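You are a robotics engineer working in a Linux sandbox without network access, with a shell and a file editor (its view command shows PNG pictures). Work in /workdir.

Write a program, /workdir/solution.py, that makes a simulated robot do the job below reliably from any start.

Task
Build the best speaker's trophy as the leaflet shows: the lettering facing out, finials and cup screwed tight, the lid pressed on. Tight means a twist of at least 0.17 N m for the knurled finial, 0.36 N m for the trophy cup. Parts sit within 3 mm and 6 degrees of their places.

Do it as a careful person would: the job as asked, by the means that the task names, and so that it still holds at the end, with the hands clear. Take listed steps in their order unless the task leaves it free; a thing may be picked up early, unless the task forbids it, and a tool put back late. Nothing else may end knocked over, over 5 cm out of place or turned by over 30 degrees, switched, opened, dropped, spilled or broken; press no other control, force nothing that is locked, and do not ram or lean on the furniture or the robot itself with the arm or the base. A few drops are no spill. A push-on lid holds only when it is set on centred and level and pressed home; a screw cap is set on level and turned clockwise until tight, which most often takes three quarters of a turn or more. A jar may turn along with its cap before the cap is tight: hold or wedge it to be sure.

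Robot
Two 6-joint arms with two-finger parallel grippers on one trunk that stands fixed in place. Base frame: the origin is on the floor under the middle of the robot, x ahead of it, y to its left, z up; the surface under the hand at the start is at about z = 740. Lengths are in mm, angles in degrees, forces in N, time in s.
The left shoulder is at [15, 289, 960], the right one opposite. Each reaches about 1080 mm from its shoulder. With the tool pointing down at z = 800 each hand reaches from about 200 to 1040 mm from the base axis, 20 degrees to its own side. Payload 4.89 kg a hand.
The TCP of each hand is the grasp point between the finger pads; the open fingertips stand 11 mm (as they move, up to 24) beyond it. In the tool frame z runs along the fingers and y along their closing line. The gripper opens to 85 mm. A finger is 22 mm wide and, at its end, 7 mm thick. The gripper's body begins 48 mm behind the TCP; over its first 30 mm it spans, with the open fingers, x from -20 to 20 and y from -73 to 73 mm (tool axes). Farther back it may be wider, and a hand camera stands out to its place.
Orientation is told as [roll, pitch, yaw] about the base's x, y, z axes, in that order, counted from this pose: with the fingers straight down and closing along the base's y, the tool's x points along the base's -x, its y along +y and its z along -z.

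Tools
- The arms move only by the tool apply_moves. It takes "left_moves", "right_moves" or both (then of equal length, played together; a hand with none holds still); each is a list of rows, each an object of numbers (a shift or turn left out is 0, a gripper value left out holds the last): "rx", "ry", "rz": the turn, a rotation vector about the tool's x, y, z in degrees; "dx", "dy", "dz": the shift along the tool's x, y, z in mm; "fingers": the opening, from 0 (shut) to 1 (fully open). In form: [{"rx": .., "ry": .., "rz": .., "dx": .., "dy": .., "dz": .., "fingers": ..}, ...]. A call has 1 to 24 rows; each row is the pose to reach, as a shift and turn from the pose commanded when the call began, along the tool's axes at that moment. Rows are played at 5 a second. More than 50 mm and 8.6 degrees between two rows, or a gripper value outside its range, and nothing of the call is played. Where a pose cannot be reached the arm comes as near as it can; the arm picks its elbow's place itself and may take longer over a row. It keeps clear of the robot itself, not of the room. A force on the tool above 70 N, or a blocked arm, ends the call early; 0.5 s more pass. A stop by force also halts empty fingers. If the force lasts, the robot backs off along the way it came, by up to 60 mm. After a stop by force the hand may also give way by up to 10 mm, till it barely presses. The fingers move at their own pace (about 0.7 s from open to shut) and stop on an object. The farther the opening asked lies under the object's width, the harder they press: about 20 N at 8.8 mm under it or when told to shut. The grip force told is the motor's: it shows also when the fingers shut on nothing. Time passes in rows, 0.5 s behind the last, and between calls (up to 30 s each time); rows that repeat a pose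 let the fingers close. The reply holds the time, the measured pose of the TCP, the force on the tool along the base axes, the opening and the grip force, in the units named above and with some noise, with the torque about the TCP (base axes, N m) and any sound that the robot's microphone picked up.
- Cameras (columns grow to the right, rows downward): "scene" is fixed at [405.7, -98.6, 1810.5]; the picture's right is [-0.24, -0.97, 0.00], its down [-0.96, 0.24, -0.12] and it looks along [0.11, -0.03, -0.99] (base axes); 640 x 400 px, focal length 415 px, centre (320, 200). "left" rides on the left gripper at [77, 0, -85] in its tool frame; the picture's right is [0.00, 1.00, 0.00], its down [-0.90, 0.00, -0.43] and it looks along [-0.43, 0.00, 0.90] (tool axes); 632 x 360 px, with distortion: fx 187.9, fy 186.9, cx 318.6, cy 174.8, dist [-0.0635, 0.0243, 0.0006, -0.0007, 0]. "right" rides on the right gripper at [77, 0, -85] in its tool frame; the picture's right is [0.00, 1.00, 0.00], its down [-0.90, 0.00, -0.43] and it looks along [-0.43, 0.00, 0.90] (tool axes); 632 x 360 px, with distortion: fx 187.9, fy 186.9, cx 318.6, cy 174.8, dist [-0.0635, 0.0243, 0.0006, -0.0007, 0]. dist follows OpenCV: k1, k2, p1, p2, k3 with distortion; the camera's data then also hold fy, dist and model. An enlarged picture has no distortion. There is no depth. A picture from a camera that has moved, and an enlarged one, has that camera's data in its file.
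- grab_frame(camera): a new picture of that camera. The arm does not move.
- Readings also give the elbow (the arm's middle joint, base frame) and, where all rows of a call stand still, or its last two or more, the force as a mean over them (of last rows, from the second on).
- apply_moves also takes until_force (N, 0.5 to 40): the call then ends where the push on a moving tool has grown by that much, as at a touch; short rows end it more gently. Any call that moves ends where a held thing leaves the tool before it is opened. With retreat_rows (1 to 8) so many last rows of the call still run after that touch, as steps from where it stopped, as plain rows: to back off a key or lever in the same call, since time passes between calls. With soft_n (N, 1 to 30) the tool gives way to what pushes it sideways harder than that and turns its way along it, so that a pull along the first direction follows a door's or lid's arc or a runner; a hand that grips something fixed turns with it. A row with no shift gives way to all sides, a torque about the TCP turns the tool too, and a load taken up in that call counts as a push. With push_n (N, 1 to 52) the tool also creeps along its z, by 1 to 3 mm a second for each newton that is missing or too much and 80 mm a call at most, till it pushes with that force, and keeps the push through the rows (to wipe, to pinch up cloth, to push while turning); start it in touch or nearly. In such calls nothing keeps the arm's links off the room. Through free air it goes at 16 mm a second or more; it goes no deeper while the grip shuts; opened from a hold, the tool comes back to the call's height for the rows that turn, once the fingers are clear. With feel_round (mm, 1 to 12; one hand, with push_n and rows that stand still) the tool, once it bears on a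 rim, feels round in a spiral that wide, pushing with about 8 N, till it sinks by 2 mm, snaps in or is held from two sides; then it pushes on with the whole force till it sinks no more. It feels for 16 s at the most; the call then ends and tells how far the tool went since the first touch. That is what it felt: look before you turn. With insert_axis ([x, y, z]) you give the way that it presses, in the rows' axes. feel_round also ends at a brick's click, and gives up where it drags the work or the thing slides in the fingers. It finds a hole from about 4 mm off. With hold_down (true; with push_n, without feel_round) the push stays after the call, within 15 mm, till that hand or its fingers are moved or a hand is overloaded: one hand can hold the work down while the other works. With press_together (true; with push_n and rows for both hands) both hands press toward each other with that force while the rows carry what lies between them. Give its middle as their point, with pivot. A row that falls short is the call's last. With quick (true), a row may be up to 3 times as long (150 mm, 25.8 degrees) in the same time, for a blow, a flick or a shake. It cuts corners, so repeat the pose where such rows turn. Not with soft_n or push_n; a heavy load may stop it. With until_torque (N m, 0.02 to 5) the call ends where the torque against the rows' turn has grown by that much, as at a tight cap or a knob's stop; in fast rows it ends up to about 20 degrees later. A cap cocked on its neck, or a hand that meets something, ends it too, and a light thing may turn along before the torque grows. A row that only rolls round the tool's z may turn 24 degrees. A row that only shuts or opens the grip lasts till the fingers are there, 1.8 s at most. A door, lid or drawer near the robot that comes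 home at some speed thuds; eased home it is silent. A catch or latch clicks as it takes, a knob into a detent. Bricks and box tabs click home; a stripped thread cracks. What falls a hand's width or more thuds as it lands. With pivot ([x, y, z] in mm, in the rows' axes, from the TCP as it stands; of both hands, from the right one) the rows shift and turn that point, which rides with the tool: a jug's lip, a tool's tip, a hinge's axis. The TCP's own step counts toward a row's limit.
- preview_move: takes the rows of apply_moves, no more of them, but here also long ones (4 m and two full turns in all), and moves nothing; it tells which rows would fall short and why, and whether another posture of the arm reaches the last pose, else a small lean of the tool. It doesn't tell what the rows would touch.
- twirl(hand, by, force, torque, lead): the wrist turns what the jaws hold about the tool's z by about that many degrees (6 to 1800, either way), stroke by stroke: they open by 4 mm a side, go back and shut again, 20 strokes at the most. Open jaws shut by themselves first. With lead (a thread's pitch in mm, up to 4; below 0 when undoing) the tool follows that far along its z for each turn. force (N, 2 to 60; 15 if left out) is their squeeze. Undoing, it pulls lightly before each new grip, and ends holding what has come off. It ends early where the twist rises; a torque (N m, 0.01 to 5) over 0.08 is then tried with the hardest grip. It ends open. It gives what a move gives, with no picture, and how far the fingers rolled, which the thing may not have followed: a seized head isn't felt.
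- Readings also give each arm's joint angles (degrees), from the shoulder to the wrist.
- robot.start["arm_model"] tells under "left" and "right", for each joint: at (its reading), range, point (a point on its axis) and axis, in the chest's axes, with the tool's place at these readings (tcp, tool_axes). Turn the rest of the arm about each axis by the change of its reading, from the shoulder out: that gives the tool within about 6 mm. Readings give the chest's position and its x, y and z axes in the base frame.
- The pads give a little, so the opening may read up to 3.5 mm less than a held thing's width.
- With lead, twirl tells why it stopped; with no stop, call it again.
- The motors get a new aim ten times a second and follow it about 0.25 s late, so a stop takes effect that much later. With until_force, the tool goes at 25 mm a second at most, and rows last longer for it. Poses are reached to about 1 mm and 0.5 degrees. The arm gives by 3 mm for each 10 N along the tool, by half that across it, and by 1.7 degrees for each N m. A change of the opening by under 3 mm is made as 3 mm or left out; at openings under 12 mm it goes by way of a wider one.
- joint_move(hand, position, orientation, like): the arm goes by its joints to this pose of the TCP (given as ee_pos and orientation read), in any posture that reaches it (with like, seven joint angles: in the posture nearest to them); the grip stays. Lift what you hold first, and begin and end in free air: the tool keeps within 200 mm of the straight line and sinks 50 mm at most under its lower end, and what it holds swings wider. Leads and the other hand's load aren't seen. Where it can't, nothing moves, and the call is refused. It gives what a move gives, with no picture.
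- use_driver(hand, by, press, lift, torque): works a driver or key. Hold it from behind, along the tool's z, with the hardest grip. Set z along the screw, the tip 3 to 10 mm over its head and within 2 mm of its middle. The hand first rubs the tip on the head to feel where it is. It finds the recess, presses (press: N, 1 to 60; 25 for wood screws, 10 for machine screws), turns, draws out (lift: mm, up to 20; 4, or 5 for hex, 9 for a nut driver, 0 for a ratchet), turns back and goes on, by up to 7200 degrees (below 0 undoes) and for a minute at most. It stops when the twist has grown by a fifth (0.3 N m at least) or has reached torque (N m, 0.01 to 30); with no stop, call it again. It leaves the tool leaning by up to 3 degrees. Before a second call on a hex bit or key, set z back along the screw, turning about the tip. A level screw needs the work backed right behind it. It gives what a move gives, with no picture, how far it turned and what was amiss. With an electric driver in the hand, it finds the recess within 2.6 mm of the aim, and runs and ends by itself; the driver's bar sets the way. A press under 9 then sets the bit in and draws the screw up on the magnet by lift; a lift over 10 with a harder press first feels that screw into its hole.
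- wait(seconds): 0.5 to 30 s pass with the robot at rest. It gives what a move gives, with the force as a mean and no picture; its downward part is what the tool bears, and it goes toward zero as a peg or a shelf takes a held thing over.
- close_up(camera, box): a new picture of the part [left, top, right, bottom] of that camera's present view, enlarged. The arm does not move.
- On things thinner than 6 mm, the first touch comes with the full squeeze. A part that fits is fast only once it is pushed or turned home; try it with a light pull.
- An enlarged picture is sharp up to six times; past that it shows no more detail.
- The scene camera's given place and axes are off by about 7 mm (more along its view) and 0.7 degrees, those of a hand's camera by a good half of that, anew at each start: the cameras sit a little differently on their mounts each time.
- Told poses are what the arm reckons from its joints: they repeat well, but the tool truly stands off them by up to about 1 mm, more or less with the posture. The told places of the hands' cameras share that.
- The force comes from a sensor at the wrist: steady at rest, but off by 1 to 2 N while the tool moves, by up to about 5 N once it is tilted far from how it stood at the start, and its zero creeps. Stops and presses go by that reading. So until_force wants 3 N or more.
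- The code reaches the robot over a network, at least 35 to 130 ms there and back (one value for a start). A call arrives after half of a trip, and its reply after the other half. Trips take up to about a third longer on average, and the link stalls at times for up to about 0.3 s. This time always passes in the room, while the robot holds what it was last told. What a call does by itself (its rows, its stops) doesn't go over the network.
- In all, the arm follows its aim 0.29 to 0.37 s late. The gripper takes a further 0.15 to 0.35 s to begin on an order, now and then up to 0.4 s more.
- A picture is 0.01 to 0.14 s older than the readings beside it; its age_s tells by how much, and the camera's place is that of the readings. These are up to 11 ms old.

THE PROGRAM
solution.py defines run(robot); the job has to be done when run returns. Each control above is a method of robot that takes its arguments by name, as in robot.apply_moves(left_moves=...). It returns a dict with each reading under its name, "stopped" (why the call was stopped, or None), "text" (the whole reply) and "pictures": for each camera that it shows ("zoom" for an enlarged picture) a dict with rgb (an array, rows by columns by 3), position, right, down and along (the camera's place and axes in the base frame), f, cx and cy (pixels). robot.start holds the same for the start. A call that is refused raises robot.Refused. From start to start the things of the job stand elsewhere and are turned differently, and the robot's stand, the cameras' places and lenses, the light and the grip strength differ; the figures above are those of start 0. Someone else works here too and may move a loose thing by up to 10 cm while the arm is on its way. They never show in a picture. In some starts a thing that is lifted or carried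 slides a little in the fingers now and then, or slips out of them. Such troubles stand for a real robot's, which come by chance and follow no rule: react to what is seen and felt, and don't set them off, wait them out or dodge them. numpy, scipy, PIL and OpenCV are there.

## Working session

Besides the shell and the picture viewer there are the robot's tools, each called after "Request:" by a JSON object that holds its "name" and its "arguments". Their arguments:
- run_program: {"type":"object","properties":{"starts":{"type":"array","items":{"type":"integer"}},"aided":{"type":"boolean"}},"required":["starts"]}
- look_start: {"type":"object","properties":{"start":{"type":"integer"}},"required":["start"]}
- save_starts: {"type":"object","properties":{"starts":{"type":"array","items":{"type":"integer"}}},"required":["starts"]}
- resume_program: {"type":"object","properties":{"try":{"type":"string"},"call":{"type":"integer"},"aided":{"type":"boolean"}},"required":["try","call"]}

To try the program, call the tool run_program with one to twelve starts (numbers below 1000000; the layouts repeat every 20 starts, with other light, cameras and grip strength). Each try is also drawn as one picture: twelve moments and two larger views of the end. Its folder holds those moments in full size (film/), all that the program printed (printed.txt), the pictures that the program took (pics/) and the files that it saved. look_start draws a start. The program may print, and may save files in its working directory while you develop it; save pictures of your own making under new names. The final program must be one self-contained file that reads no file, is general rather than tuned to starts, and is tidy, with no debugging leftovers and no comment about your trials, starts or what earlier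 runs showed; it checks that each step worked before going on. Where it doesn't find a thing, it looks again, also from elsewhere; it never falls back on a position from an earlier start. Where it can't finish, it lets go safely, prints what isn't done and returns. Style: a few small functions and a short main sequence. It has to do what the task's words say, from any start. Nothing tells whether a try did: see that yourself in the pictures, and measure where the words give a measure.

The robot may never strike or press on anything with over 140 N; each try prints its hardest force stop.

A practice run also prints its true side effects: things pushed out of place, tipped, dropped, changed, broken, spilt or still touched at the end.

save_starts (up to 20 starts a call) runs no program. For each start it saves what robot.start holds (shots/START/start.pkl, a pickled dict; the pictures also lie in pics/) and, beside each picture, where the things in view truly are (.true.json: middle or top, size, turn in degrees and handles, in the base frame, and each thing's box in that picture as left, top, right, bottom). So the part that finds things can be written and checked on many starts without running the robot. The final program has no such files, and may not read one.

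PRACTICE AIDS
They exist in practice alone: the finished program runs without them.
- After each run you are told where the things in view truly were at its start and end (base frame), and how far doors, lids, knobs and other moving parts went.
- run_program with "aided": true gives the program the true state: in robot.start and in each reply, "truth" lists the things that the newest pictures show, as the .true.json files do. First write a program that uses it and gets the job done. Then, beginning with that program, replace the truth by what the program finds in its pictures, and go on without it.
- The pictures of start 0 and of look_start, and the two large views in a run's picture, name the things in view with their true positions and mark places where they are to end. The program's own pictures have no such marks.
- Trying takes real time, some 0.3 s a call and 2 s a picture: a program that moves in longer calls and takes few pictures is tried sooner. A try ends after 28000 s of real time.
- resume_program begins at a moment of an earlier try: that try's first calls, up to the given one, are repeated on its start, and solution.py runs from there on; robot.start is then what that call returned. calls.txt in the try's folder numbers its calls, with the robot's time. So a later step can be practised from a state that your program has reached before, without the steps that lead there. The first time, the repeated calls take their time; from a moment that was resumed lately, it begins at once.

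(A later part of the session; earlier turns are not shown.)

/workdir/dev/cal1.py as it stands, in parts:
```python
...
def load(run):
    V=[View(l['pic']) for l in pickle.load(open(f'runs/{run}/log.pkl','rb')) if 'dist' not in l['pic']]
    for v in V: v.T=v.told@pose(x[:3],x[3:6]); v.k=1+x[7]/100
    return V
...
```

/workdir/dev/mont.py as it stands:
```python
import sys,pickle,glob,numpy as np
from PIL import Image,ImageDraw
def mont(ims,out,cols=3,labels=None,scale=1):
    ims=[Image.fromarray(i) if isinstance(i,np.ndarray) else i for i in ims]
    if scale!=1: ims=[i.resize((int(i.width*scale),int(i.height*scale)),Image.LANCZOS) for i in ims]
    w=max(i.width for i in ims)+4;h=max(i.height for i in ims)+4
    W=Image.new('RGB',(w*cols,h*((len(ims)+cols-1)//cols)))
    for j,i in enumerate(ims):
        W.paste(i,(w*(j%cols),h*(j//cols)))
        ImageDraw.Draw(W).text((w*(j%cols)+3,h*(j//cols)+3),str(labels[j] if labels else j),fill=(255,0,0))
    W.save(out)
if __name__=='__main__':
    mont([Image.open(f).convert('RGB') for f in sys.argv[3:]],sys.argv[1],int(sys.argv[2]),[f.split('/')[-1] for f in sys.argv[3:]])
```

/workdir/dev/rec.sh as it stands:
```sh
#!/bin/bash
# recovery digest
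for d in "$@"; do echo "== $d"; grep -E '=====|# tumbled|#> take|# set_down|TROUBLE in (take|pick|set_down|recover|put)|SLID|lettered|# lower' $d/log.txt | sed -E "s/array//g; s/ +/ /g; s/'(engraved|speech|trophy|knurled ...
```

```bash
cd /workdir; grep -n -B8 -A3 'TROUBLE in \(recover\|pick\) the arm did not' runs/027_start140/log.txt | cut -c1-260 | head -90
```

```text
203-t534.3 trave 577.7 -339.5 1155.3 -0.1 -5.0 0.1 g84.8/0 F 0.5 0.5 -0.6 Q -0.11 0.09 0.00 j-6 
204-t537.5 trave 577.6 50.1 1154.7 -0.1 -5.0 0.0 g84.8/0 F 0.7 0.6 -0.1 Q -0.10 0.11 0.01 j30 
205-t539.6 trave 434.0 49.5 1172.2 -0.1 -19.8 0.0 g84.8/0 F 1.7 1.5 -1.1 Q -0.23 0.31 0.06 j32 
206-t541.6 trave 410.0 -100.1 1158.6 0.0 -35.1 0.2 g84.8/0 F 2.0 2.5 -2.5 Q -0.32 0.48 0.15 j16 
207-  # scores foo0.95* fin0.91* ris0.89* fin0.88* foo0.87* col0.82* she0.76* lid0.76* cup0.75* col0.68* bas0.67* hol0.67* ris0.39 ris0.32 fin0.32 fin0.32 fin0.31 fin0.31 ris0.31 foo0.31
208-  # survey base(630,-146) foot(454,-45) finial(677,-384) riser(650,-294) finial(498,-415) foot(470,-153) column(591,126) shelf(720,67) lid(562,-312) cup(625,-507) column(458,41) holder(758,-180) bubble(763,-230) leaflet(916,-176)
209-  # strays [[218.0, -318.0], [716.0, -229.0]]
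210-t575.6 trave 260.7 -234.1 997.9 -53.4 -8.6 -0.5 g84.8/0 F 0.4 1.0 -0.2 Q -0.16 0.07 0.00 j59 !! the right upper arm leant on something, up to 40 N | stopped in row 12 the arm was blocked (upper arm on something outside)
211:  # TROUBLE in recover the arm did not get through: stopped in row 12 (right hand): the arm was blocked (upper arm on something outside); the commanded pose is now the measured one
212-t577.3 let_g 260.8 -234.0 1047.5 -53.4 -8.5 -0.5 g84.8/0 F 0.3 1.0 -0.8 Q -0.16 0.08 -0.02 j59 
213-===== bubble (0, 12, 16)
214-t580.7 trave 664.6 -237.7 933.8 6.2 14.7 0.1 g84.8/0 F -0.4 -0.6 0.7 Q 0.08 -0.02 0.05 j-2 
--
293-t845.4 trave 432.8 49.8 1171.5 -21.1 -18.9 -7.1 g60.4/0 F 1.3 1.5 -1.4 Q -0.22 0.26 0.04 j52 
294-t847.4 trave 410.3 -100.7 1159.7 -23.8 -32.9 -13.3 g60.4/0 F 2.1 2.8 -2.0 Q -0.37 0.46 0.18 j36 
295-  # scores fin0.96* foo0.96* fin0.95* ris0.93* foo0.89* col0.82* lid0.80* she0.76* col0.73* cup0.73* hol0.69* bas0.68* ris0.46 ris0.41 ris0.37 foo0.36 fin0.34 foo0.34
296-  # survey base(630,-146) finial(678,-385) foot(454,-45) finial(499,-415) riser(651,-294) foot(470,-154) column(591,126) lid(561,-312) shelf(720,68) column(458,42) cup(624,-506) holder(757,-180) leaflet(916,-176)
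297-  # strays [[221.0, -202.0], [798.0, -131.0], [201.0, -329.0], [244.0, -266.0], [714.0, -235.0]]
298-t880.6 trave 202.5 -152.9 951.3 -69.9 -0.3 -0.1 g60.4/0 F 0.5 0.5 0.0 Q -0.09 0.08 0.01 j105 
299-t884.4 trave 122.1 -202.8 936.0 0.0 14.9 0.3 g60.4/0 F 0.1 -0.5 0.8 Q 0.09 0.04 0.05 j51 
300-t887.2 trave 178.0 -236.5 945.7 49.3 4.6 0.2 g60.4/0 F 0.5 0.3 0.1 Q -0.05 0.09 0.01 j-33 !! the right upper arm leant on something, up to 29 N | stopped in row 10 the arm was blocked (upper arm on something outside)
301:  # TROUBLE in pick the arm did not get through: stopped in row 10 (right hand): the arm was blocked (upper arm on something outside); the commanded pose is now the measured one
302-t888.9 let_g 177.4 -235.4 995.9 49.3 4.6 0.2 g60.4/0 F 0.4 0.3 -0.1 Q -0.07 0.07 0.00 j-33 !! the right upper arm leant on something, up to 29 N
303-t892.0 trave 463.9 -121.9 1201.7 -0.5 5.5 0.2 g60.4/0 F 0.0 0.0 0.0 Q -0.02 0.02 0.00 j22 
304-t894.5 trave 432.1 -340.5 1172.2 -0.3 -19.8 0.0 g60.4/0 F 1.1 1.3 -0.9 Q -0.21 0.24 0.03 j-6 
--
428-t1413.9 trave 409.5 -100.5 1158.2 0.3 -34.9 0.1 g60.4/0 F 2.2 3.2 -2.5 Q -0.40 0.49 0.18 j16 
429-  # scores foo0.96* fin0.91* ris0.89* foo0.88* fin0.87* col0.84* col0.78* she0.76* lid0.75* cup0.73* hol0.68* bas0.66* ris0.51 ris0.41 foo0.36 fin0.33 fin0.31 fin0.31 fin0.31 foo0.30
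430-  # survey base(630,-146) foot(454,-44) finial(498,-414) riser(650,-294) foot(470,-153) finial(677,-384) column(591,126) column(458,41) shelf(720,68) lid(562,-312) cup(625,-507) holder(758,-180) leaflet(916,-176)
431-  # strays [[201.0, -331.0], [716.0, -229.0]]
432-  # NOGO [ 183. -282.  950.  -70.   -0.    0.]
433-  # NOGO [ 206. -345.  957.  -70.  -20.    0.]
434-  # NOGO [ 228. -406.  940.  -70.  -40.    0.]
435-t1444.8 trave 263.6 -348.8 979.8 -56.6 -39.2 0.3 g60.4/0 F 1.9 1.6 -1.8 Q -0.08 0.32 0.17 j14 
436:  # TROUBLE in recover the arm did not get through: None
437-t1446.5 let_g 263.3 -348.4 1029.9 -56.5 -39.2 0.2 g60.4/0 F 1.5 2.0 -2.3 Q -0.08 0.29 0.14 j14 
438-t1450.0 trave 463.4 -116.9 1200.0 0.4 5.3 -0.3 g60.4/0 F 0.2 0.2 -0.6 Q -0.04 0.03 0.01 j22 
439-t1452.5 trave 434.0 -340.1 1172.8 0.3 -19.7 -0.2 g60.4/0 F 1.1 1.5 -1.2 Q -0.23 0.23 0.04 j-7 
--
537-  # 246 still cup 0.76 d [0. 0. 0.] yaw 0.0 rot 0.0
538-t1747.8 lower 407.7 -319.1 789.3 -29.7 45.1 -0.2 g78.4/38 F -0.9 -1.6 0.6 Q 0.20 -0.05 0.27 j34 !! stopped in row 23 TOUCH
539-  # lower 0.9
540-t1749.3 open_ 407.6 -319.2 789.2 -29.8 45.1 -0.2 g85.2/0 F -1.1 -1.2 0.6 Q 0.19 -0.02 0.24 j34 
541-t1751.0 let_g 407.6 -318.5 839.1 -29.8 45.1 -0.2 g85.2/0 F -0.6 -1.3 -0.4 Q 0.14 -0.08 0.20 j34 
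542-  # set_down [ 410.   -320.    739.43    0.      0.     60.  ]
543-t1754.8 trave 392.0 -270.5 954.9 -70.0 0.1 -0.0 g85.2/0 F 0.5 0.0 -0.1 Q -0.01 0.06 -0.01 j73 
544-t1758.2 trave 318.7 -315.4 936.2 -5.8 13.4 -0.1 g85.2/0 F -1.2 -0.2 0.7 Q 0.01 -0.11 0.02 j-1 !! the right upper arm leant on something, up to 40 N | stopped in row 13 the arm was blocked
545:  # TROUBLE in pick the arm did not get through: stopped in row 13 (right hand): the arm was blocked; the commanded pose is now the measured one
546-t1759.3 let_g 321.5 -317.6 950.8 -6.1 12.4 0.1 g85.2/0 F -1.0 -0.7 1.2 Q 0.09 -0.05 0.04 j-1 !! the right upper arm leant on something, up to 121 N | hardest press of base, trunk or arm so far: 120 N | stopped in row 3 the arm was blocked (upper arm on som
547-t1763.5 trave 477.9 -121.8 1197.8 -0.4 4.4 -0.1 g85.2/0 F 0.3 0.2 0.0 Q -0.05 0.06 0.01 j22 !! the right upper arm leant on something, up to 95 N | hardest press of base, trunk or arm so far: 120 N
548-  # TROUBLE in survey the arm did not get through: None
--
553-t1774.5 trave 578.5 49.9 1155.2 -0.4 -5.1 0.1 g85.2/0 F 0.5 0.4 -0.3 Q -0.07 0.10 0.00 j30 !! hardest press of base, trunk or arm so far: 120 N
554-t1776.8 trave 433.6 50.0 1171.5 -0.4 -20.1 -0.1 g85.2/0 F 1.5 2.0 -1.1 Q -0.29 0.26 0.06 j33 !! hardest press of base, trunk or arm so far: 120 N
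555-t1778.8 trave 409.9 -99.8 1159.6 -0.0 -35.3 0.1 g85.2/0 F 1.6 2.6 -2.0 Q -0.36 0.38 0.14 j16 !! hardest press of base, trunk or arm so far: 120 N
556-  # scores fin0.96* foo0.94* fin0.87* foo0.86* ris0.84* col0.82* she0.76* lid0.74* cup0.71* hol0.69* col0.68* bas0.67* ris0.46 foo0.37 foo0.36 fin0.32 ris0.32 fin0.31
557-  # survey base(630,-146) finial(498,-415) foot(454,-44) finial(677,-384) foot(470,-153) riser(649,-294) column(591,126) shelf(720,67) lid(561,-312) cup(411,-319) holder(757,-181) column(458,42) leaflet(916,-176)
558-  # strays [[795.0, -133.0], [716.0, -228.0], [242.0, -177.0]]
559-t1812.8 trave 391.6 -270.1 954.5 -70.0 -0.0 0.0 g85.2/0 F 0.5 0.6 0.3 Q -0.09 0.10 -0.01 j73 !! hardest press of base, trunk or arm so far: 120 N
560-t1817.0 trave 329.7 -315.9 936.8 -6.2 13.3 0.1 g85.2/0 F -0.5 -0.5 0.6 Q 0.06 -0.04 0.04 j-0 !! the right upper arm leant on something, up to 36 N | hardest press of base, trunk or arm so far: 120 N | stopped in row 13 the arm was blocked
561:  # TROUBLE in recover the arm did not get through: stopped in row 13 (right hand): the arm was blocked; the commanded pose is now the measured one
562-t1818.7 let_g 331.4 -316.4 985.4 -6.2 12.9 0.1 g85.2/0 F 0.2 -0.6 0.1 Q 0.08 0.04 0.03 j-0 !! the right upper arm leant on something, up to 49 N | hardest press of base, trunk or arm so far: 120 N
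563-t1821.4 trave 465.7 -119.0 1199.9 -0.3 5.1 -0.5 g85.2/0 F -0.1 -0.1 0.4 Q 0.01 0.00 0.01 j23 !! the right upper arm leant on something, up to 60 N | hardest press of base, trunk or arm so far: 120 N
564-t1823.8 trave 432.0 -339.5 1172.1 -0.5 -20.0 -0.3 g85.2/0 F 1.6 1.7 -1.2 Q -0.26 0.29 0.05 j-6 !! hardest press of base, trunk or arm so far: 120 N
--
566-t1829.1 trave 579.3 50.0 1155.5 -0.1 -4.9 -0.2 g85.2/0 F 0.1 0.4 -0.1 Q -0.08 0.02 -0.01 j30 !! hardest press of base, trunk or arm so far: 120 N
567-t1831.2 trave 433.7 50.6 1171.2 -0.1 -19.9 -0.1 g85.2/0 F 1.5 1.5 -0.7 Q -0.22 0.25 0.04 j32 !! hardest press of base, trunk or arm so far: 120 N
568-t1833.3 trave 409.3 -99.3 1159.0 -0.2 -34.9 -0.1 g85.2/0 F 2.1 3.1 -2.0 Q -0.39 0.44 0.19 j17 !! hardest press of base, trunk or arm so far: 120 N
569-  # scores foo0.96* fin0.89* foo0.88* ris0.86* col0.83* fin0.82* she0.78* lid0.74* cup0.70* hol0.69* col0.68* bas0.66* ris0.45 foo0.42 foo0.42 foo0.37 fin0.34 fin0.33 ris0.31 fin0.30
570-  # survey base(630,-146) foot(454,-45) finial(677,-384) foot(470,-153) riser(650,-294) column(591,126) finial(498,-414) shelf(720,67) lid(562,-312) cup(411,-319) holder(757,-181) column(458,41) leaflet(916,-176)
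571-  # strays [[795.0, -133.0], [716.0, -229.0]]
572-t1867.2 trave 391.9 -270.2 954.7 -70.4 -0.1 -0.0 g85.2/0 F 0.5 0.4 0.3 Q -0.07 0.10 0.01 j73 !! hardest press of base, trunk or arm so far: 120 N
573-t1870.6 trave 318.7 -314.4 936.0 -5.7 13.5 -0.1 g85.2/0 F -0.4 -0.6 0.3 Q 0.11 -0.03 0.03 j-1 !! the right upper arm leant on something, up to 47 N | hardest press of base, trunk or arm so far: 120 N | stopped in row 13 the arm was blocked
574:  # TROUBLE in recover the arm did not get through: stopped in row 13 (right hand): the arm was blocked; the commanded pose is now the measured one
575-t1872.4 let_g 329.9 -316.9 946.3 -5.9 12.8 0.1 g85.2/0 F -0.2 -0.1 0.8 Q 0.03 0.02 0.02 j-1 !! the right upper arm leant on something, up to 90 N | hardest press of base, trunk or arm so far: 120 N | stopped in row 3 the arm was blocked (upper arm on somet
576-t1875.3 trave 469.2 -120.7 1198.0 -0.5 4.4 -0.1 g85.2/0 F -0.1 0.0 0.0 Q -0.02 0.01 0.00 j22 !! hardest press of base, trunk or arm so far: 120 N
577-t1877.8 trave 433.1 -340.8 1170.9 -0.4 -20.3 -0.2 g85.2/0 F 1.8 1.5 -1.1 Q -0.24 0.30 0.03 j-6 !! hardest press of base, trunk or arm so far: 120 N
--
579-t1883.1 trave 577.9 49.8 1154.6 -0.4 -5.2 -0.1 g85.2/0 F 0.8 0.7 -0.2 Q -0.11 0.13 0.01 j31 !! hardest press of base, trunk or arm so far: 120 N
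580-t1885.3 trave 434.5 50.0 1171.7 -0.1 -20.2 0.0 g85.2/0 F 1.3 1.9 -1.1 Q -0.28 0.24 0.06 j32 !! hardest press of base, trunk or arm so far: 120 N
581-t1887.4 trave 410.0 -100.2 1159.9 -0.3 -35.0 -0.0 g85.2/0 F 1.3 2.9 -2.4 Q -0.38 0.39 0.16 j17 !! hardest press of base, trunk or arm so far: 120 N
582-  # scores fin0.93* foo0.92* fin0.91* foo0.87* ris0.84* col0.82* lid0.76* she0.75* hol0.71* cup0.69* col0.69* bas0.67* foo0.42 ris0.42 fin0.32 fin0.30 ris0.30 fin0.30
583-  # survey base(630,-146) finial(498,-415) foot(454,-44) finial(677,-384) foot(470,-153) riser(650,-294) column(591,126) lid(562,-312) shelf(720,68) holder(758,-181) cup(410,-319) column(458,41) leaflet(916,-176)
584-  # strays [[795.0, -133.0], [246.0, -202.0], [215.0, -319.0], [716.0, -229.0]]
585-t1921.3 trave 391.7 -271.1 955.2 -70.1 0.1 -0.2 g85.2/0 F 0.6 0.4 -0.2 Q -0.06 0.09 0.00 j73 !! hardest press of base, trunk or arm so far: 120 N
586-t1925.5 trave 329.9 -317.1 935.9 -6.1 13.3 0.0 g85.2/0 F -0.6 -0.2 0.6 Q 0.03 -0.06 0.04 j-1 !! the right upper arm leant on something, up to 36 N | hardest press of base, trunk or arm so far: 120 N | stopped in row 13 the arm was blocked
587:  # TROUBLE in recover the arm did not get through: stopped in row 13 (right hand): the arm was blocked; the commanded pose is now the measured one
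588-t1927.2 let_g 332.0 -317.2 984.8 -6.2 13.1 0.0 g85.2/0 F -0.4 -0.5 0.1 Q 0.09 -0.05 0.03 j-1 !! the right upper arm leant on something, up to 55 N | hardest press of base, trunk or arm so far: 120 N
589-t1928.9 trave 342.5 -318.1 984.9 -6.2 13.0 0.1 g85.2/0 F -0.2 -0.9 -0.3 Q 0.09 -0.02 0.06 j-1 !! the right upper arm leant on something, up to 65 N | hardest press of base, trunk or arm so far: 120 N | stopped in row 2 the arm was blocked
590-  # TROUBLE in survey the arm did not get through: stopped in row 2 (right hand): the arm was blocked; the commanded pose is now the measured one
```

```bash
cd /workdir; W=150 dev/rec.sh runs/027_start135 runs/027_start138 runs/027_start139 runs/027_start141 | grep -v lettered; grep -l 'NOGO' runs/027*/log.txt; grep -c NOGO runs/027*/log.txt
```

```text
== runs/027_start135
===== plate (0, -33, 31)
take ('plate', ([709.8, -42.4, 761. ]), 'span 4', 'slant 0')
tumbled 28 plate 0.67 [ 710.2 -177.5 742. ] tilt 90 [('plate', [710, -176, 742], 90)]
take ('plate', ([ 711.1, -176.2, 742. ]), 'span 70', 'slant 90')
lower 0.1
set_down [305.28 -28.5 742. -80.93 46.72 -46.72]
take ('plate', ([319.6, -20.4, 742. ]), 'span 70', 'slant 45')
lower -1.1
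set_down [320. -20. 740. 0. 0. -60.]
take ('plate', ([319.6, -20.4, 757. ]), 'span 4', 'slant 0')
lower -0
===== bubble (0, 12, 16)
take ('bubble', ([ 729.7, -122.3, 771. ]), 'span 8', 'slant 0')
tumbled 61 bubble 0.83 [ 722.1 -235.9 744. ] tilt 90 [('bubble', [722, -236, 744], 90)]
take ('bubble', ([ 722.6, -235.6, 744. ]), 'span 44', 'slant 90')
lower -0.2
set_down [296.62 -33.5 744. -80.93 46.72 -46.72]
tumbled 68 bubble 0.82 [319.3 -20.2 744. ] tilt 90 [('bubble', [320, -21, 744], 90)]
take ('bubble', ([319.6, -20.4, 744. ]), 'span 44', 'slant 45')
lower -0.3
set_down [350. -20. 740. 0. 0. 120.]
tumbled 75 bubble 0.75 [349.6 -20.2 767. ] tilt 0 [('bubble', [350, -20, 767], 0)]
take ('bubble', ([349.4, -20.3, 767. ]), 'span 8', 'slant 0')
lower 0.2
===== cup (0, 12, 140)
take ('cup', ([ 605.8, -293.4, 769. ]), 'span 53', 'slant 0')
tumbled 99 cup 0.75 [ 643.1 -340.6 763. ] tilt 74 [('cup', [643, -341, 763], 74)]
take ('cup', ([ 643.1, -340.6, 763. ]), 'span 70', 'slant 45')
lower 1.3
set_down [ 470. -440. 740. -0. -0. -150.]
tumbled 105 cup 0.79 [ 469. -442. 769.] tilt 0 [('cup', [469, -442, 769], 0)]
take ('cup', ([ 469., -442., 769.]), 'span 53', 'slant 0')
lower 0.1
set_down [ 470. -440. 740. 0. 0. -30.]
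== runs/027_start138
===== plate (0, -33, 31)
take ('plate', ([725.8, -35.5, 760.6]), 'span 4', 'slant 0')
tumbled 28 plate 0.90 [578.1 75.5 741.6] tilt 90 [('plate', [578, 77, 742], 90)]
take ('plate', ([578.8, 75.6, 741.6]), 'span 70', 'slant 45')
lower -3.7
set_down [350. 10. 739.59 0. 0. -60. ]
take ('plate', ([350.4, 9.2, 756.6]), 'span 4', 'slant 0')
lower -0.1
===== bubble (0, 12, 16)
take ('bubble', ([ 719. , -116.9, 770.6]), 'span 8', 'slant 0')
tumbled 57 bubble 0.79 [ 639.8 -112.6 743.6] tilt 90 [('bubble', [640, -112, 744], 90)]
take ('bubble', ([ 640.4, -113.1, 743.6]), 'span 44', 'slant 45')
lower 0.3
set_down [ 440. -260. 739.59 0. 0. -30. ]
tumbled 64 bubble 0.75 [ 440.4 -261.1 766.6] tilt 0 [('bubble', [441, -261, 767], 0)]
take ('bubble', ([ 440.3, -261.2, 766.6]), 'span 8', 'slant 0')
lower -0.1
===== cup (0, 12, 140)
take ('cup', ([ 577.8, -352.2, 768.6]), 'span 53', 'slant 0')
tumbled 88 cup 0.80 [ 578.4 -354.8 768.6] tilt 0 [('cup', [579, -354, 769], 0)]
take ('cup', ([ 578.4, -354.8, 768.6]), 'span 53', 'slant 0')
lower -0
set_down [ 530. -350. 739.59 0. 0. 0. ]
== runs/027_start139
===== plate (0, -33, 31)
take ('plate', ([ 687.3, -131.1, 760.7]), 'span 4', 'slant 0')
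tumbled 28 plate 0.97 [ 740. -143.5 741.7] tilt 90 [('plate', [741, -144, 742], 90)]
take ('plate', ([ 740.3, -142.9, 741.7]), 'span 70', 'slant 90')
lower 0.1
set_down [328.5 84.72 741.72 87.75 -23.51 -23.51]
take ('plate', ([320.4, 70.3, 741.7]), 'span 70', 'slant 45')
 !! take the fingers missed the plate
tumbled 43 plate -1.13 [ 686.8 -124.9 755.7] tilt 45 []
tumbled 46 plate 0.94 [363.9 53.7 741.7] tilt 90 [('plate', [364, 54, 742], 90)]
take ('plate', ([364.3, 54.2, 741.7]), 'span 70', 'slant 45')
lower 0
set_down [350. 70. 739.72 -0. -0. -90. ]
take ('plate', ([349.5, 70.1, 756.7]), 'span 4', 'slant 135')
lower -0.6
set_down [311.5 55.28 774.72 -90.73 -52.38 -90.73]
take ('plate', ([320.1, 70. , 774.7]), 'span 4', 'slant 45')
lower -0.4
set_down [ 320. 100. 739.72 -0. -0. -120. ]
take ('plate', ([319.4, 100.3, 756.7]), 'span 4', 'slant 0')
lower 0
===== bubble (0, 12, 16)
take ('bubble', ([ 686.8, -212.9, 770.7]), 'span 8', 'slant 0')
tumbled 83 bubble 0.83 [ 679.7 -153.1 759.7] tilt 90 [('bubble', [680, -154, 760], 90), ('plate holder', [687, -164, 748], 0)]
take ('bubble', ([ 679.4, -153. , 759.7]), 'span 44', 'slant 90')
lower 0.4
set_down [333.5 93.38 743.72 87.75 -23.51 -23.51]
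tumbled 90 bubble 0.85 [320.3 69.9 743.7] tilt 90 [('bubble', [321, 70, 744], 90)]
take ('bubble', ([320.2, 70.3, 743.7]), 'span 44', 'slant 45')
lower -0.8
set_down [320. 40. 739.72 0. 0. -30. ]
tumbled 97 bubble 0.80 [320. 40.4 766.7] tilt 0 [('bubble', [321, 40, 767], 0)]
take ('bubble', ([320.5, 41. , 766.7]), 'span 8', 'slant 0')
lower 1
===== cup (0, 12, 140)
take ('cup', ([ 522.4, -322. , 768.7]), 'span 53', 'slant 0')
tumbled 121 cup 0.83 [ 534.2 -350.9 763. ] tilt 74 [('cup', [534, -351, 763], 74)]
take ('cup', ([ 534.2, -350.9, 763. ]), 'span 77', 'slant 45')
126 SLID cup 0.58 d [ 2.4 0. -3.1] yaw -0 rot 0.9
lower 1
set_down [ 470. -350. 739.72 -0. -0. -120. ]
tumbled 127 cup 0.83 [ 467.3 -347.1 768.7] tilt 0 [('cup', [467, -347, 769], 0)]
take ('cup', ([ 467.3, -347.1, 768.7]), 'span 53', 'slant 0')
lower 21.5
set_down [ 470. -350. 739.72 0. 0. 0. ]
== runs/027_start141
===== plate (0, -33, 31)
take ('plate', ([677.1, -68.9, 761.2]), 'span 4', 'slant 0')
tumbled 28 plate 0.83 [677.7 -69.4 761.2] tilt 0 [('plate', [678, -70, 761], 0)]
take ('plate', ([677.5, -69.5, 761.2]), 'span 4', 'slant 0')
lower 0.1
===== bubble (0, 12, 16)
take ('bubble', ([ 684.8, -152.6, 771.2]), 'span 8', 'slant 0')
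tumbled 53 bubble 0.68 [ 675.4 -139.2 774.1] tilt 60 [('bubble', [675, -139, 774], 60)]
take ('bubble', ([ 675.5, -139. , 774.1]), 'span 8', 'slant 45')
lower 0
set_down [ 650. -440. 740.18 0. 0. -30. ]
tumbled 60 bubble 0.78 [ 649.8 -440.2 767.2] tilt 0 [('bubble', [650, -440, 767], 0)]
take ('bubble', ([ 649.8, -440.1, 767.2]), 'span 8', 'slant 0')
lower -0.7
===== cup (0, 12, 140)
take ('cup', ([ 356.4, -150.7, 769.2]), 'span 53', 'slant 0')
tumbled 84 cup 0.75 [ 418.4 -161.8 763.5] tilt 75 [('cup', [418, -162, 763], 74)]
take ('cup', ([ 418.4, -161.8, 763.5]), 'span 53', 'slant 90')
lower -0.8
set_down [305.5 134.89 7756 -64.24 64.24 23.51]
tumbled 90 cup 0.77 [314.8 159.9 763.8] tilt 74 [('cup', [315, 160, 763], 74)]
take ('cup', ([314.8, 159.9, 763.8]), 'span 58', 'slant 45')
lower 0.1
set_down [320. 160. 740.18 0. 0. 0. ]
tumbled 96 cup 0.81 [320.4 160.8 769.2] tilt 0 [('cup', [320, 161, 769], 0)]
take ('cup', ([320.4, 160.8, 769.2]), 'span 53', 'slant 0')
lower -0.1
set_down [ 320. 160. 740.18 -0. -0. -120. ]
runs/027_start134/log.txt
runs/027_start136/log.txt
runs/027_start138/log.txt
runs/027_start139/log.txt
runs/027_start140/log.txt
runs/027_start141/log.txt
runs/027_start132/log.txt:0
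runs/027_start133/log.txt:0
runs/027_start134/log.txt:5
runs/027_start135/log.txt:0
runs/027_start136/log.txt:1
runs/027_start137/log.txt:0
runs/027_start138/log.txt:2
runs/027_start139/log.txt:2
runs/027_start140/log.txt:7
runs/027_start141/log.txt:2
```

```bash
cd /workdir; grep -l 'leant on' runs/*/log.txt; ls runs/027_start140 | head -20; cat runs/027_start140/printed.txt | cut -c1-200 | tail -40; tail -5 runs/027_start140/calls.txt | cut -c1-300
```

```text
runs/020_start96/log.txt
runs/027_start140/log.txt
calls.txt
film
film.png
log.txt
n013_sight_plate.jpg
n014_sight_plate.jpg
n015_take_plate.jpg
n023_check_plate.jpg
n023_sight_base.jpg
n025_check_plate.jpg
n025_sight_base.jpg
n027_check_plate.jpg
n027_sight_base.jpg
n029_tumbled_plate.jpg
n031_sight_plate.jpg
n032_sight_plate.jpg
n040_tumbled_plate.jpg
n042_sight_plate.jpg
n043_sight_plate.jpg
n051_tumbled_plate.jpg
Trouble with the plate: forced drop.
Trouble with the plate: the hand met something on its way down to the plate.
Trouble with the plate: the hand met something on its way down to the plate.
Trouble with the plate: the hand met something on its way down to the plate.
Trouble with the plate: the hand met something on its way down to the plate.
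Trouble with the plate: the plate cannot be gripped where it is.
Trouble with the plate: the plate cannot be gripped where it is.
Trouble with the plate: the arm did not get through: stopped in row 12 (right hand): the arm was blocked (upper arm on something outside); the commanded pose is now the measured one.
FAILED plate the plate could not be mounted
Trouble with the bubble: forced drop.
Trouble with the bubble: the hand met something on its way down to the bubble.
Trouble with the bubble: the arm did not get through: stopped in row 10 (right hand): the arm was blocked (upper arm on something outside); the commanded pose is now the measured one.
Trouble with the bubble: the hand met something on its way down to the bubble.
Trouble with the bubble: the bubble is not where it was.
Trouble with the bubble: the hand met something on its way down to the bubble.
Trouble with the bubble: the arm did not get through: None.
Trouble with the bubble: the hand met something on its way down to the bubble.
FAILED bubble the bubble could not be mounted
Trouble with the cup: forced drop.
Trouble with the cup: the arm did not get through: stopped in row 13 (right hand): the arm was blocked; the commanded pose is now the measured one.
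Trouble with the cup: the arm did not get through: None.
Trouble with the cup: the arm did not get through: stopped in row 13 (right hand): the arm was blocked; the commanded pose is now the measured one.
Trouble with the cup: the arm did not get through: stopped in row 13 (right hand): the arm was blocked; the commanded pose is now the measured one.
Trouble with the cup: the arm did not get through: stopped in row 13 (right hand): the arm was blocked; the commanded pose is now the measured one.
Trouble with the cup: the arm did not get through: stopped in row 2 (right hand): the arm was blocked; the commanded pose is now the measured one.
Trouble with the cup: the arm did not get through: stopped in row 13 (right hand): the arm was blocked; the commanded pose is now the measured one.
FAILED cup the cup could not be mounted
750 1979.3 s close_up
751 1979.5 s preview_move
752 1982.6 s apply_moves
753 1984.8 s apply_moves
754 1986.1 s apply_moves
```

```bash
cd /workdir; ls runs/027_start140/film | head -20; ls runs/027_start140/*.png; cat dev/dry.py; cat dev/load.py
```

```text
00_0s.png
01_44s.png
02_112s.png
03_177s.png
04_300s.png
05_442s.png
06_648s.png
07_934s.png
08_1290s.png
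09_1518s.png
10_1779s.png
11_1986s.png
runs/027_start140/film.png
import json,sol
from load import *
class Fake:
    class Refused(Exception): pass
    def __init__(s):
        s.T={'right':aimed((559,-377,1066),0),'left':aimed((550,110,1053),0)}; s.gap=85; s.yaw=0; s.t=0; s.width=0; s.turned=0; s.low=0; s.start=s.reply(); s.maxroll=0; s.stretch=0; s.leaf=99
    def reply(s,stopped=None,text=''):
        r=dict(stopped=stopped,text=text)
        for k,T in s.T.items():
            j1=posture(T)[0]
            r.update({k+'_ee_pos':T[:3,3],k+'_orientation':Rotation.from_matrix((T@DOWN)[:3,:3]).as_euler('xyz',degrees=True),k+'_finger_gap':s.gap,k+'_ft_torque':[0,0,max(s.turned-s.need+10,0)*0.03 if hasattr(s,'need') else 0],k+'_joint angles':[j1,0,j1-s.yaw] if k=='right' else [0,0,0]})
        return r
    def apply_moves(s,**k):
        side='right' if 'right_moves' in k else 'left'; T0=last=s.T[side]; assert len(k[side+'_moves'])<=24
        for r in k[side+'_moves']:
            T=T0@pose([r[a] for a in('dx','dy','dz')],[r[a] for a in('rx','ry','rz')]); d=twist(inv(last)@T)
            assert norm(d[:3])<50 and (norm(d[3:])<8.6 or norm(d[:5])<0.05 and abs(d[5])<=24),d
            if side=='right':
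                dy=wrapped(heading(T)-heading(last)); s.yaw+=dy
                s.stretch=max(s.stretch,norm(posture(T)[1][0]-SHOULDER))
                if b.leaflet and T[0,3]>600:
                    pl=SHAPES['leaflet'].planes[0]; pts=moved(inv(b.leaflet[0].T)@T,gripper(50)[1].points)
                    s.leaf=min(s.leaf,(pts@pl[:,:3].T+pl[:,3]).max(1).min())
                if 'fingers' in r: s.gap=max(r['fingers']*85,s.width)
                if sys._getframe(2).f_code.co_name=='turn' and k[side+'_moves'][0].get('fingers')==0: s.turned-=dy
            last=s.T[side]=T; s.t+=.2; s.maxroll=max(s.maxroll,abs(s.reply()['right_joint angles'][-1]))
        s.t+=.8
        return s.reply(text='heard: snap')
    def preview_move(s,**k): return dict(text='ok')
def layout(n):
    th={}; lf=[]
    for c in ('scene','left','right'):
        for t in json.load(open(f'../shots/{n}/pics/000_{c}.true.json'))['things']:
            if t['name'] in NAMES: th[t['name'],tuple(t['centre'])]=Thing(NAMES[t['name']],pose(t['centre'][:2]+[t['foot_top_z'][0]],(0,0,t['yaw'])))
            elif t['name']=='leaflet': lf=[Thing('leaflet',pose(t['centre'][:2]+[740],(0,0,t['yaw']))@pose((0,-89,0)))]
    return list(th.values()),lf
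Bench.sight=lambda *a,**k:True; Bench.has_slid=lambda *a:False; Hand.look=lambda *a:None
def rf(s,th): s.look_from(th,wrapped(heading(th.T)+90,180))
Bench.read_face=rf
sol.print=lambda *a:None if 'Screwed' in a[0] else print(*a)
sol.fit=lambda v,shape,T,*a,**k:(T,1)
ro=Bench.roomiest
def r(s,*a):
    o=ro(s,*a); global row; who=sys._getframe(1).f_code.co_name
    row+={'pick':' ','best_place':'/','set_down':'_'}.get(who,'~')+('%s'%a[0].name[:3] if who=='pick' else '')+'%.0f'%o[1]
    if who not in ('pick','best_place','set_down') and o[0] is not None: row+='(%.0f)'%bearing(o[0][1])[4]
    return o
Bench.roomiest=r
if __name__=='__main__':
  for n in map(int,sys.argv[1:]):
    R=Fake(); b=Bench(Hand(R,'right')); b.things,b.leaflet=layout(n); b.trophy=[t for t in b.things if t.name=='base'][0]; row=''; t0=time.time()
    for name,pos in LEAFLET:
        if not any(t.name==name for t in b.things): row+=' MISSING '+name; continue
        R.width=PARTS[name].width; R.turned=0; R.need=2149 if name=='finial' else 1079
        mount(b,name,pos)
    print(n,row.replace('15','*'),'t%.0f j%.0f d%.0f leaf%.0f cpu%.0f'%(R.t,R.maxroll,R.stretch,R.leaf,time.time()-t0),flush=True)
import pickle,glob,sys,time
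from sol import *
from mont import mont
from PIL import Image
np.set_printoptions(precision=2,suppress=True,linewidth=220)
NAMES = {'trophy base':'base','plate holder':'holder','column foot':'foot','trophy column':'column','marble shelf':'shelf','short riser':'riser','knurled finial':'finial','trophy cup':'cup','trophy lid':'lid','engraved plate':'plate','speech bubble':'bubble'}
def load(d,tint=None):
    P=pickle.load(open(d+'/pics.pkl','rb')); F=sorted(glob.glob(d+'/pics/*zoom.png'),key=lambda f:int(f.split('/')[-1].split('_')[0]))[-len(P):]
    for p,f in zip(P,F): p['file']=f
    return P
def view(p,lens):
    return View(dict(p['pic'],rgb=np.array(Image.open(p['file']).convert('RGB'))),lens,p['T'],gripper(round(p['gap']))[0])
def lens_of(P,cal=True):
    lens=Lens(); view(P[0],lens)
    if cal: lens.mount,lens.scale=P[-1]['mount'],P[-1]['scale']
    return lens
def truth(p):
    return [(NAMES[t['name']],pose(t['centre'][:2]+[t['foot_top_z'][0]],(0,0,t['yaw'])),t) for t in p['truth'] if t['name'] in NAMES]
def draw(v,items,scale=1):
    im=np.clip(v.rgb,0,255).astype(np.uint8)
    im=cv2.resize(im,None,fx=scale,fy=scale,interpolation=cv2.INTER_CUBIC)
    for shape,T,*o in items:
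        for u,w in v.outline(shape,T,o[0] if o else (),4)[2]:
            im[int((w+.5)*scale),int((u+.5)*scale)]=(255,0,255)
    return im
```

View /workdir/runs/027_start140/film.png

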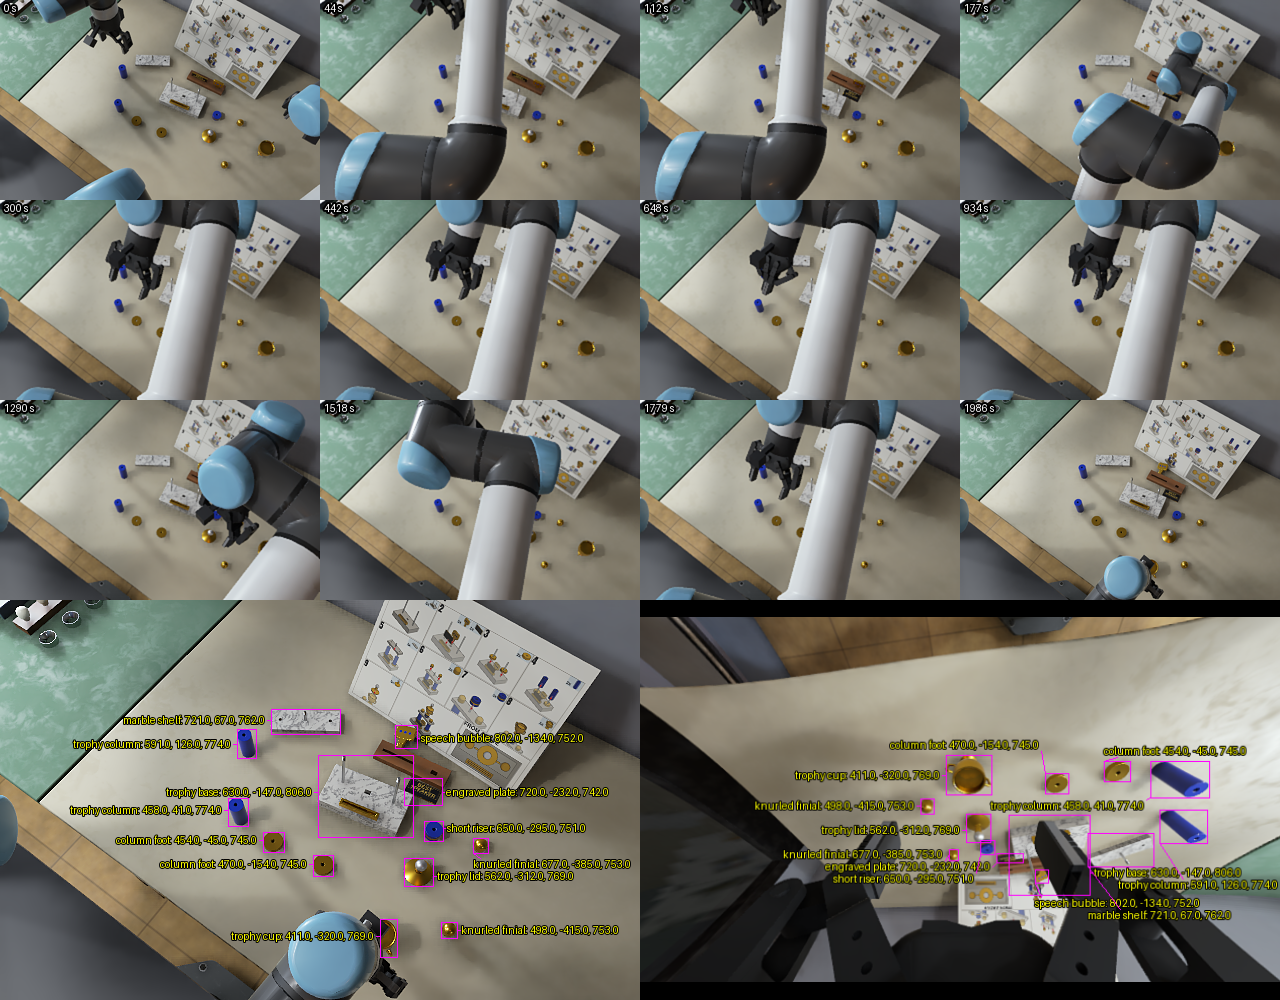

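```bash
cd /workdir; grep -B3 -A2 'leant on' runs/020_start96/log.txt | cut -c1-260 | head -30; ls runs | head -3; ls runs/*/log.txt | wc -l; python - <<'E'
import pickle
for n in (0,16,6):
    s=pickle.load(open(f'/workdir/shots/{n}/start.pkl','rb'))
    print(n,s['chest position'],s['right_elbow'],s['right_joint angles'],s['right_ee_pos'])
print(s['arm_model']['right'])
E
```

```text
  #> take ('column', array([693. , 120.5, 754.6]))
t508.3 trave 681.8 109.3 819.6 43.7 45.1 0.2 g52.8/0 F -1.2 -0.5 -0.6 Q 0.05 -0.11 -0.04 j-12 
  # 77 sight column 0.56 d [ 6.5 10.3  0. ] yaw -0.3 rot 0.3
t512.6 take 686.1 115.6 790.4 43.9 45.6 0.0 g52.8/0 F -1.5 -0.5 -0.1 Q 0.01 -0.11 -0.09 j-11 !! the right forearm leant on something, up to 68 N | hardest press of base, trunk or arm so far: 31 N | stopped in row 13 the arm was blocked (forearm on something ou
  # TROUBLE in take the hand met something on its way down to the column
t514.3 let_g 685.8 115.5 840.7 43.9 45.6 0.0 g52.8/0 F -1.1 -0.6 -1.6 Q 0.11 -0.19 -0.06 j-11 !! the right forearm leant on something, up to 5 N | hardest press of base, trunk or arm so far: 31 N
t518.2 trave 464.2 -122.7 1197.9 0.2 5.3 0.4 g52.8/0 F -1.2 0.2 0.5 Q -0.01 -0.18 -0.01 j21 !! hardest press of base, trunk or arm so far: 31 N
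t520.6 trave 433.9 -340.5 1171.2 0.1 -19.5 0.1 g52.8/0 F -0.5 0.1 -0.5 Q 0.00 -0.06 0.03 j-7 !! hardest press of base, trunk or arm so far: 31 N
--
  #> take ('column', array([692. , 125.8, 754.5]))
t700.4 trave 680.4 115.0 819.7 45.0 45.1 0.0 g52.4/0 F -1.3 -1.6 -0.9 Q 0.18 -0.16 0.04 j-12 !! hardest press of base, trunk or arm so far: 31 N
  # 105 sight column 0.58 d [6.4 4.3 0. ] yaw -3.5 rot 3.5
t704.0 take 685.4 120.5 773.9 41.4 45.1 0.3 g52.4/1 F -1.0 -0.5 0.8 Q 0.12 -0.08 -0.01 j-9 !! the right forearm leant on something, up to 14 N | hardest press of base, trunk or arm so far: 31 N | stopped in row 13 TOUCH
  # TROUBLE in take the hand met something on its way down to the column
t705.7 let_g 685.9 120.0 823.7 41.5 45.1 0.1 g52.4/0 F -1.8 -1.4 -1.1 Q 0.16 -0.22 -0.03 j-9 !! hardest press of base, trunk or arm so far: 31 N
002_start6
003_start6
004_start6
116
0 [-0.0, -0.1, 960.1] [58.8, -412.9, 1384.9] [-10.6, -0.3, 0.0, 101.6, 101.5, 90.1, -10.5] [559.1, -377.5, 1066.1]
16 [-0.0, 0.1, 960.2] [37.1, -408.0, 1384.1] [-12.3, -3.4, 0.0, 109.1, 105.7, 90.1, -12.3] [530.2, -386.3, 1036.7]
6 [-0.3, 0.1, 960.1] [55.0, -411.0, 1384.9] [-15.9, -1.0, 0.0, 109.9, 108.9, 90.0, -15.9] [542.2, -417.8, 1015.9]
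{'at': [-15.88, -1.03, 0.0, 109.94, 108.91, 89.99, -15.86], 'range': [[-170.0, 170.0], [-95.0, 112.0], [0.0, 0.0], [2.0, 164.0], [-66.0, 273.0], [-170.0, 170.0], [-175.0, 175.0]], 'point': [[60.0, -420.0, 0.0], [97.8, -287.3, 0.0], [97.8, -287.3, 0.0], [54.6, -411.2, 424.9], [411.3, -512.6, 297.9], [446.0, -390.5, 297.9], [542.2, -417.8, 197.9]], 'axis': [[0.0, 0.0, 1.0], [0.2736, 0.9619, 0.0], [0.0, 0.0, 0.0], [0.2736, 0.9619, 0.0], [-0.2736, -0.9619, 0.0], [-0.9619, 0.2736, 0.0], [0.0001, 0.0002, -1.0]], 'slides': [False, False, False, False, False, False, False], 'tcp': [542.2, -417.8, 55.9], 'tool_axes': [[-1.0, 0.0002, -0.0001], [0.0002, 1.0, 0.0002], [0.0001, 0.0002, -1.0]]}
```

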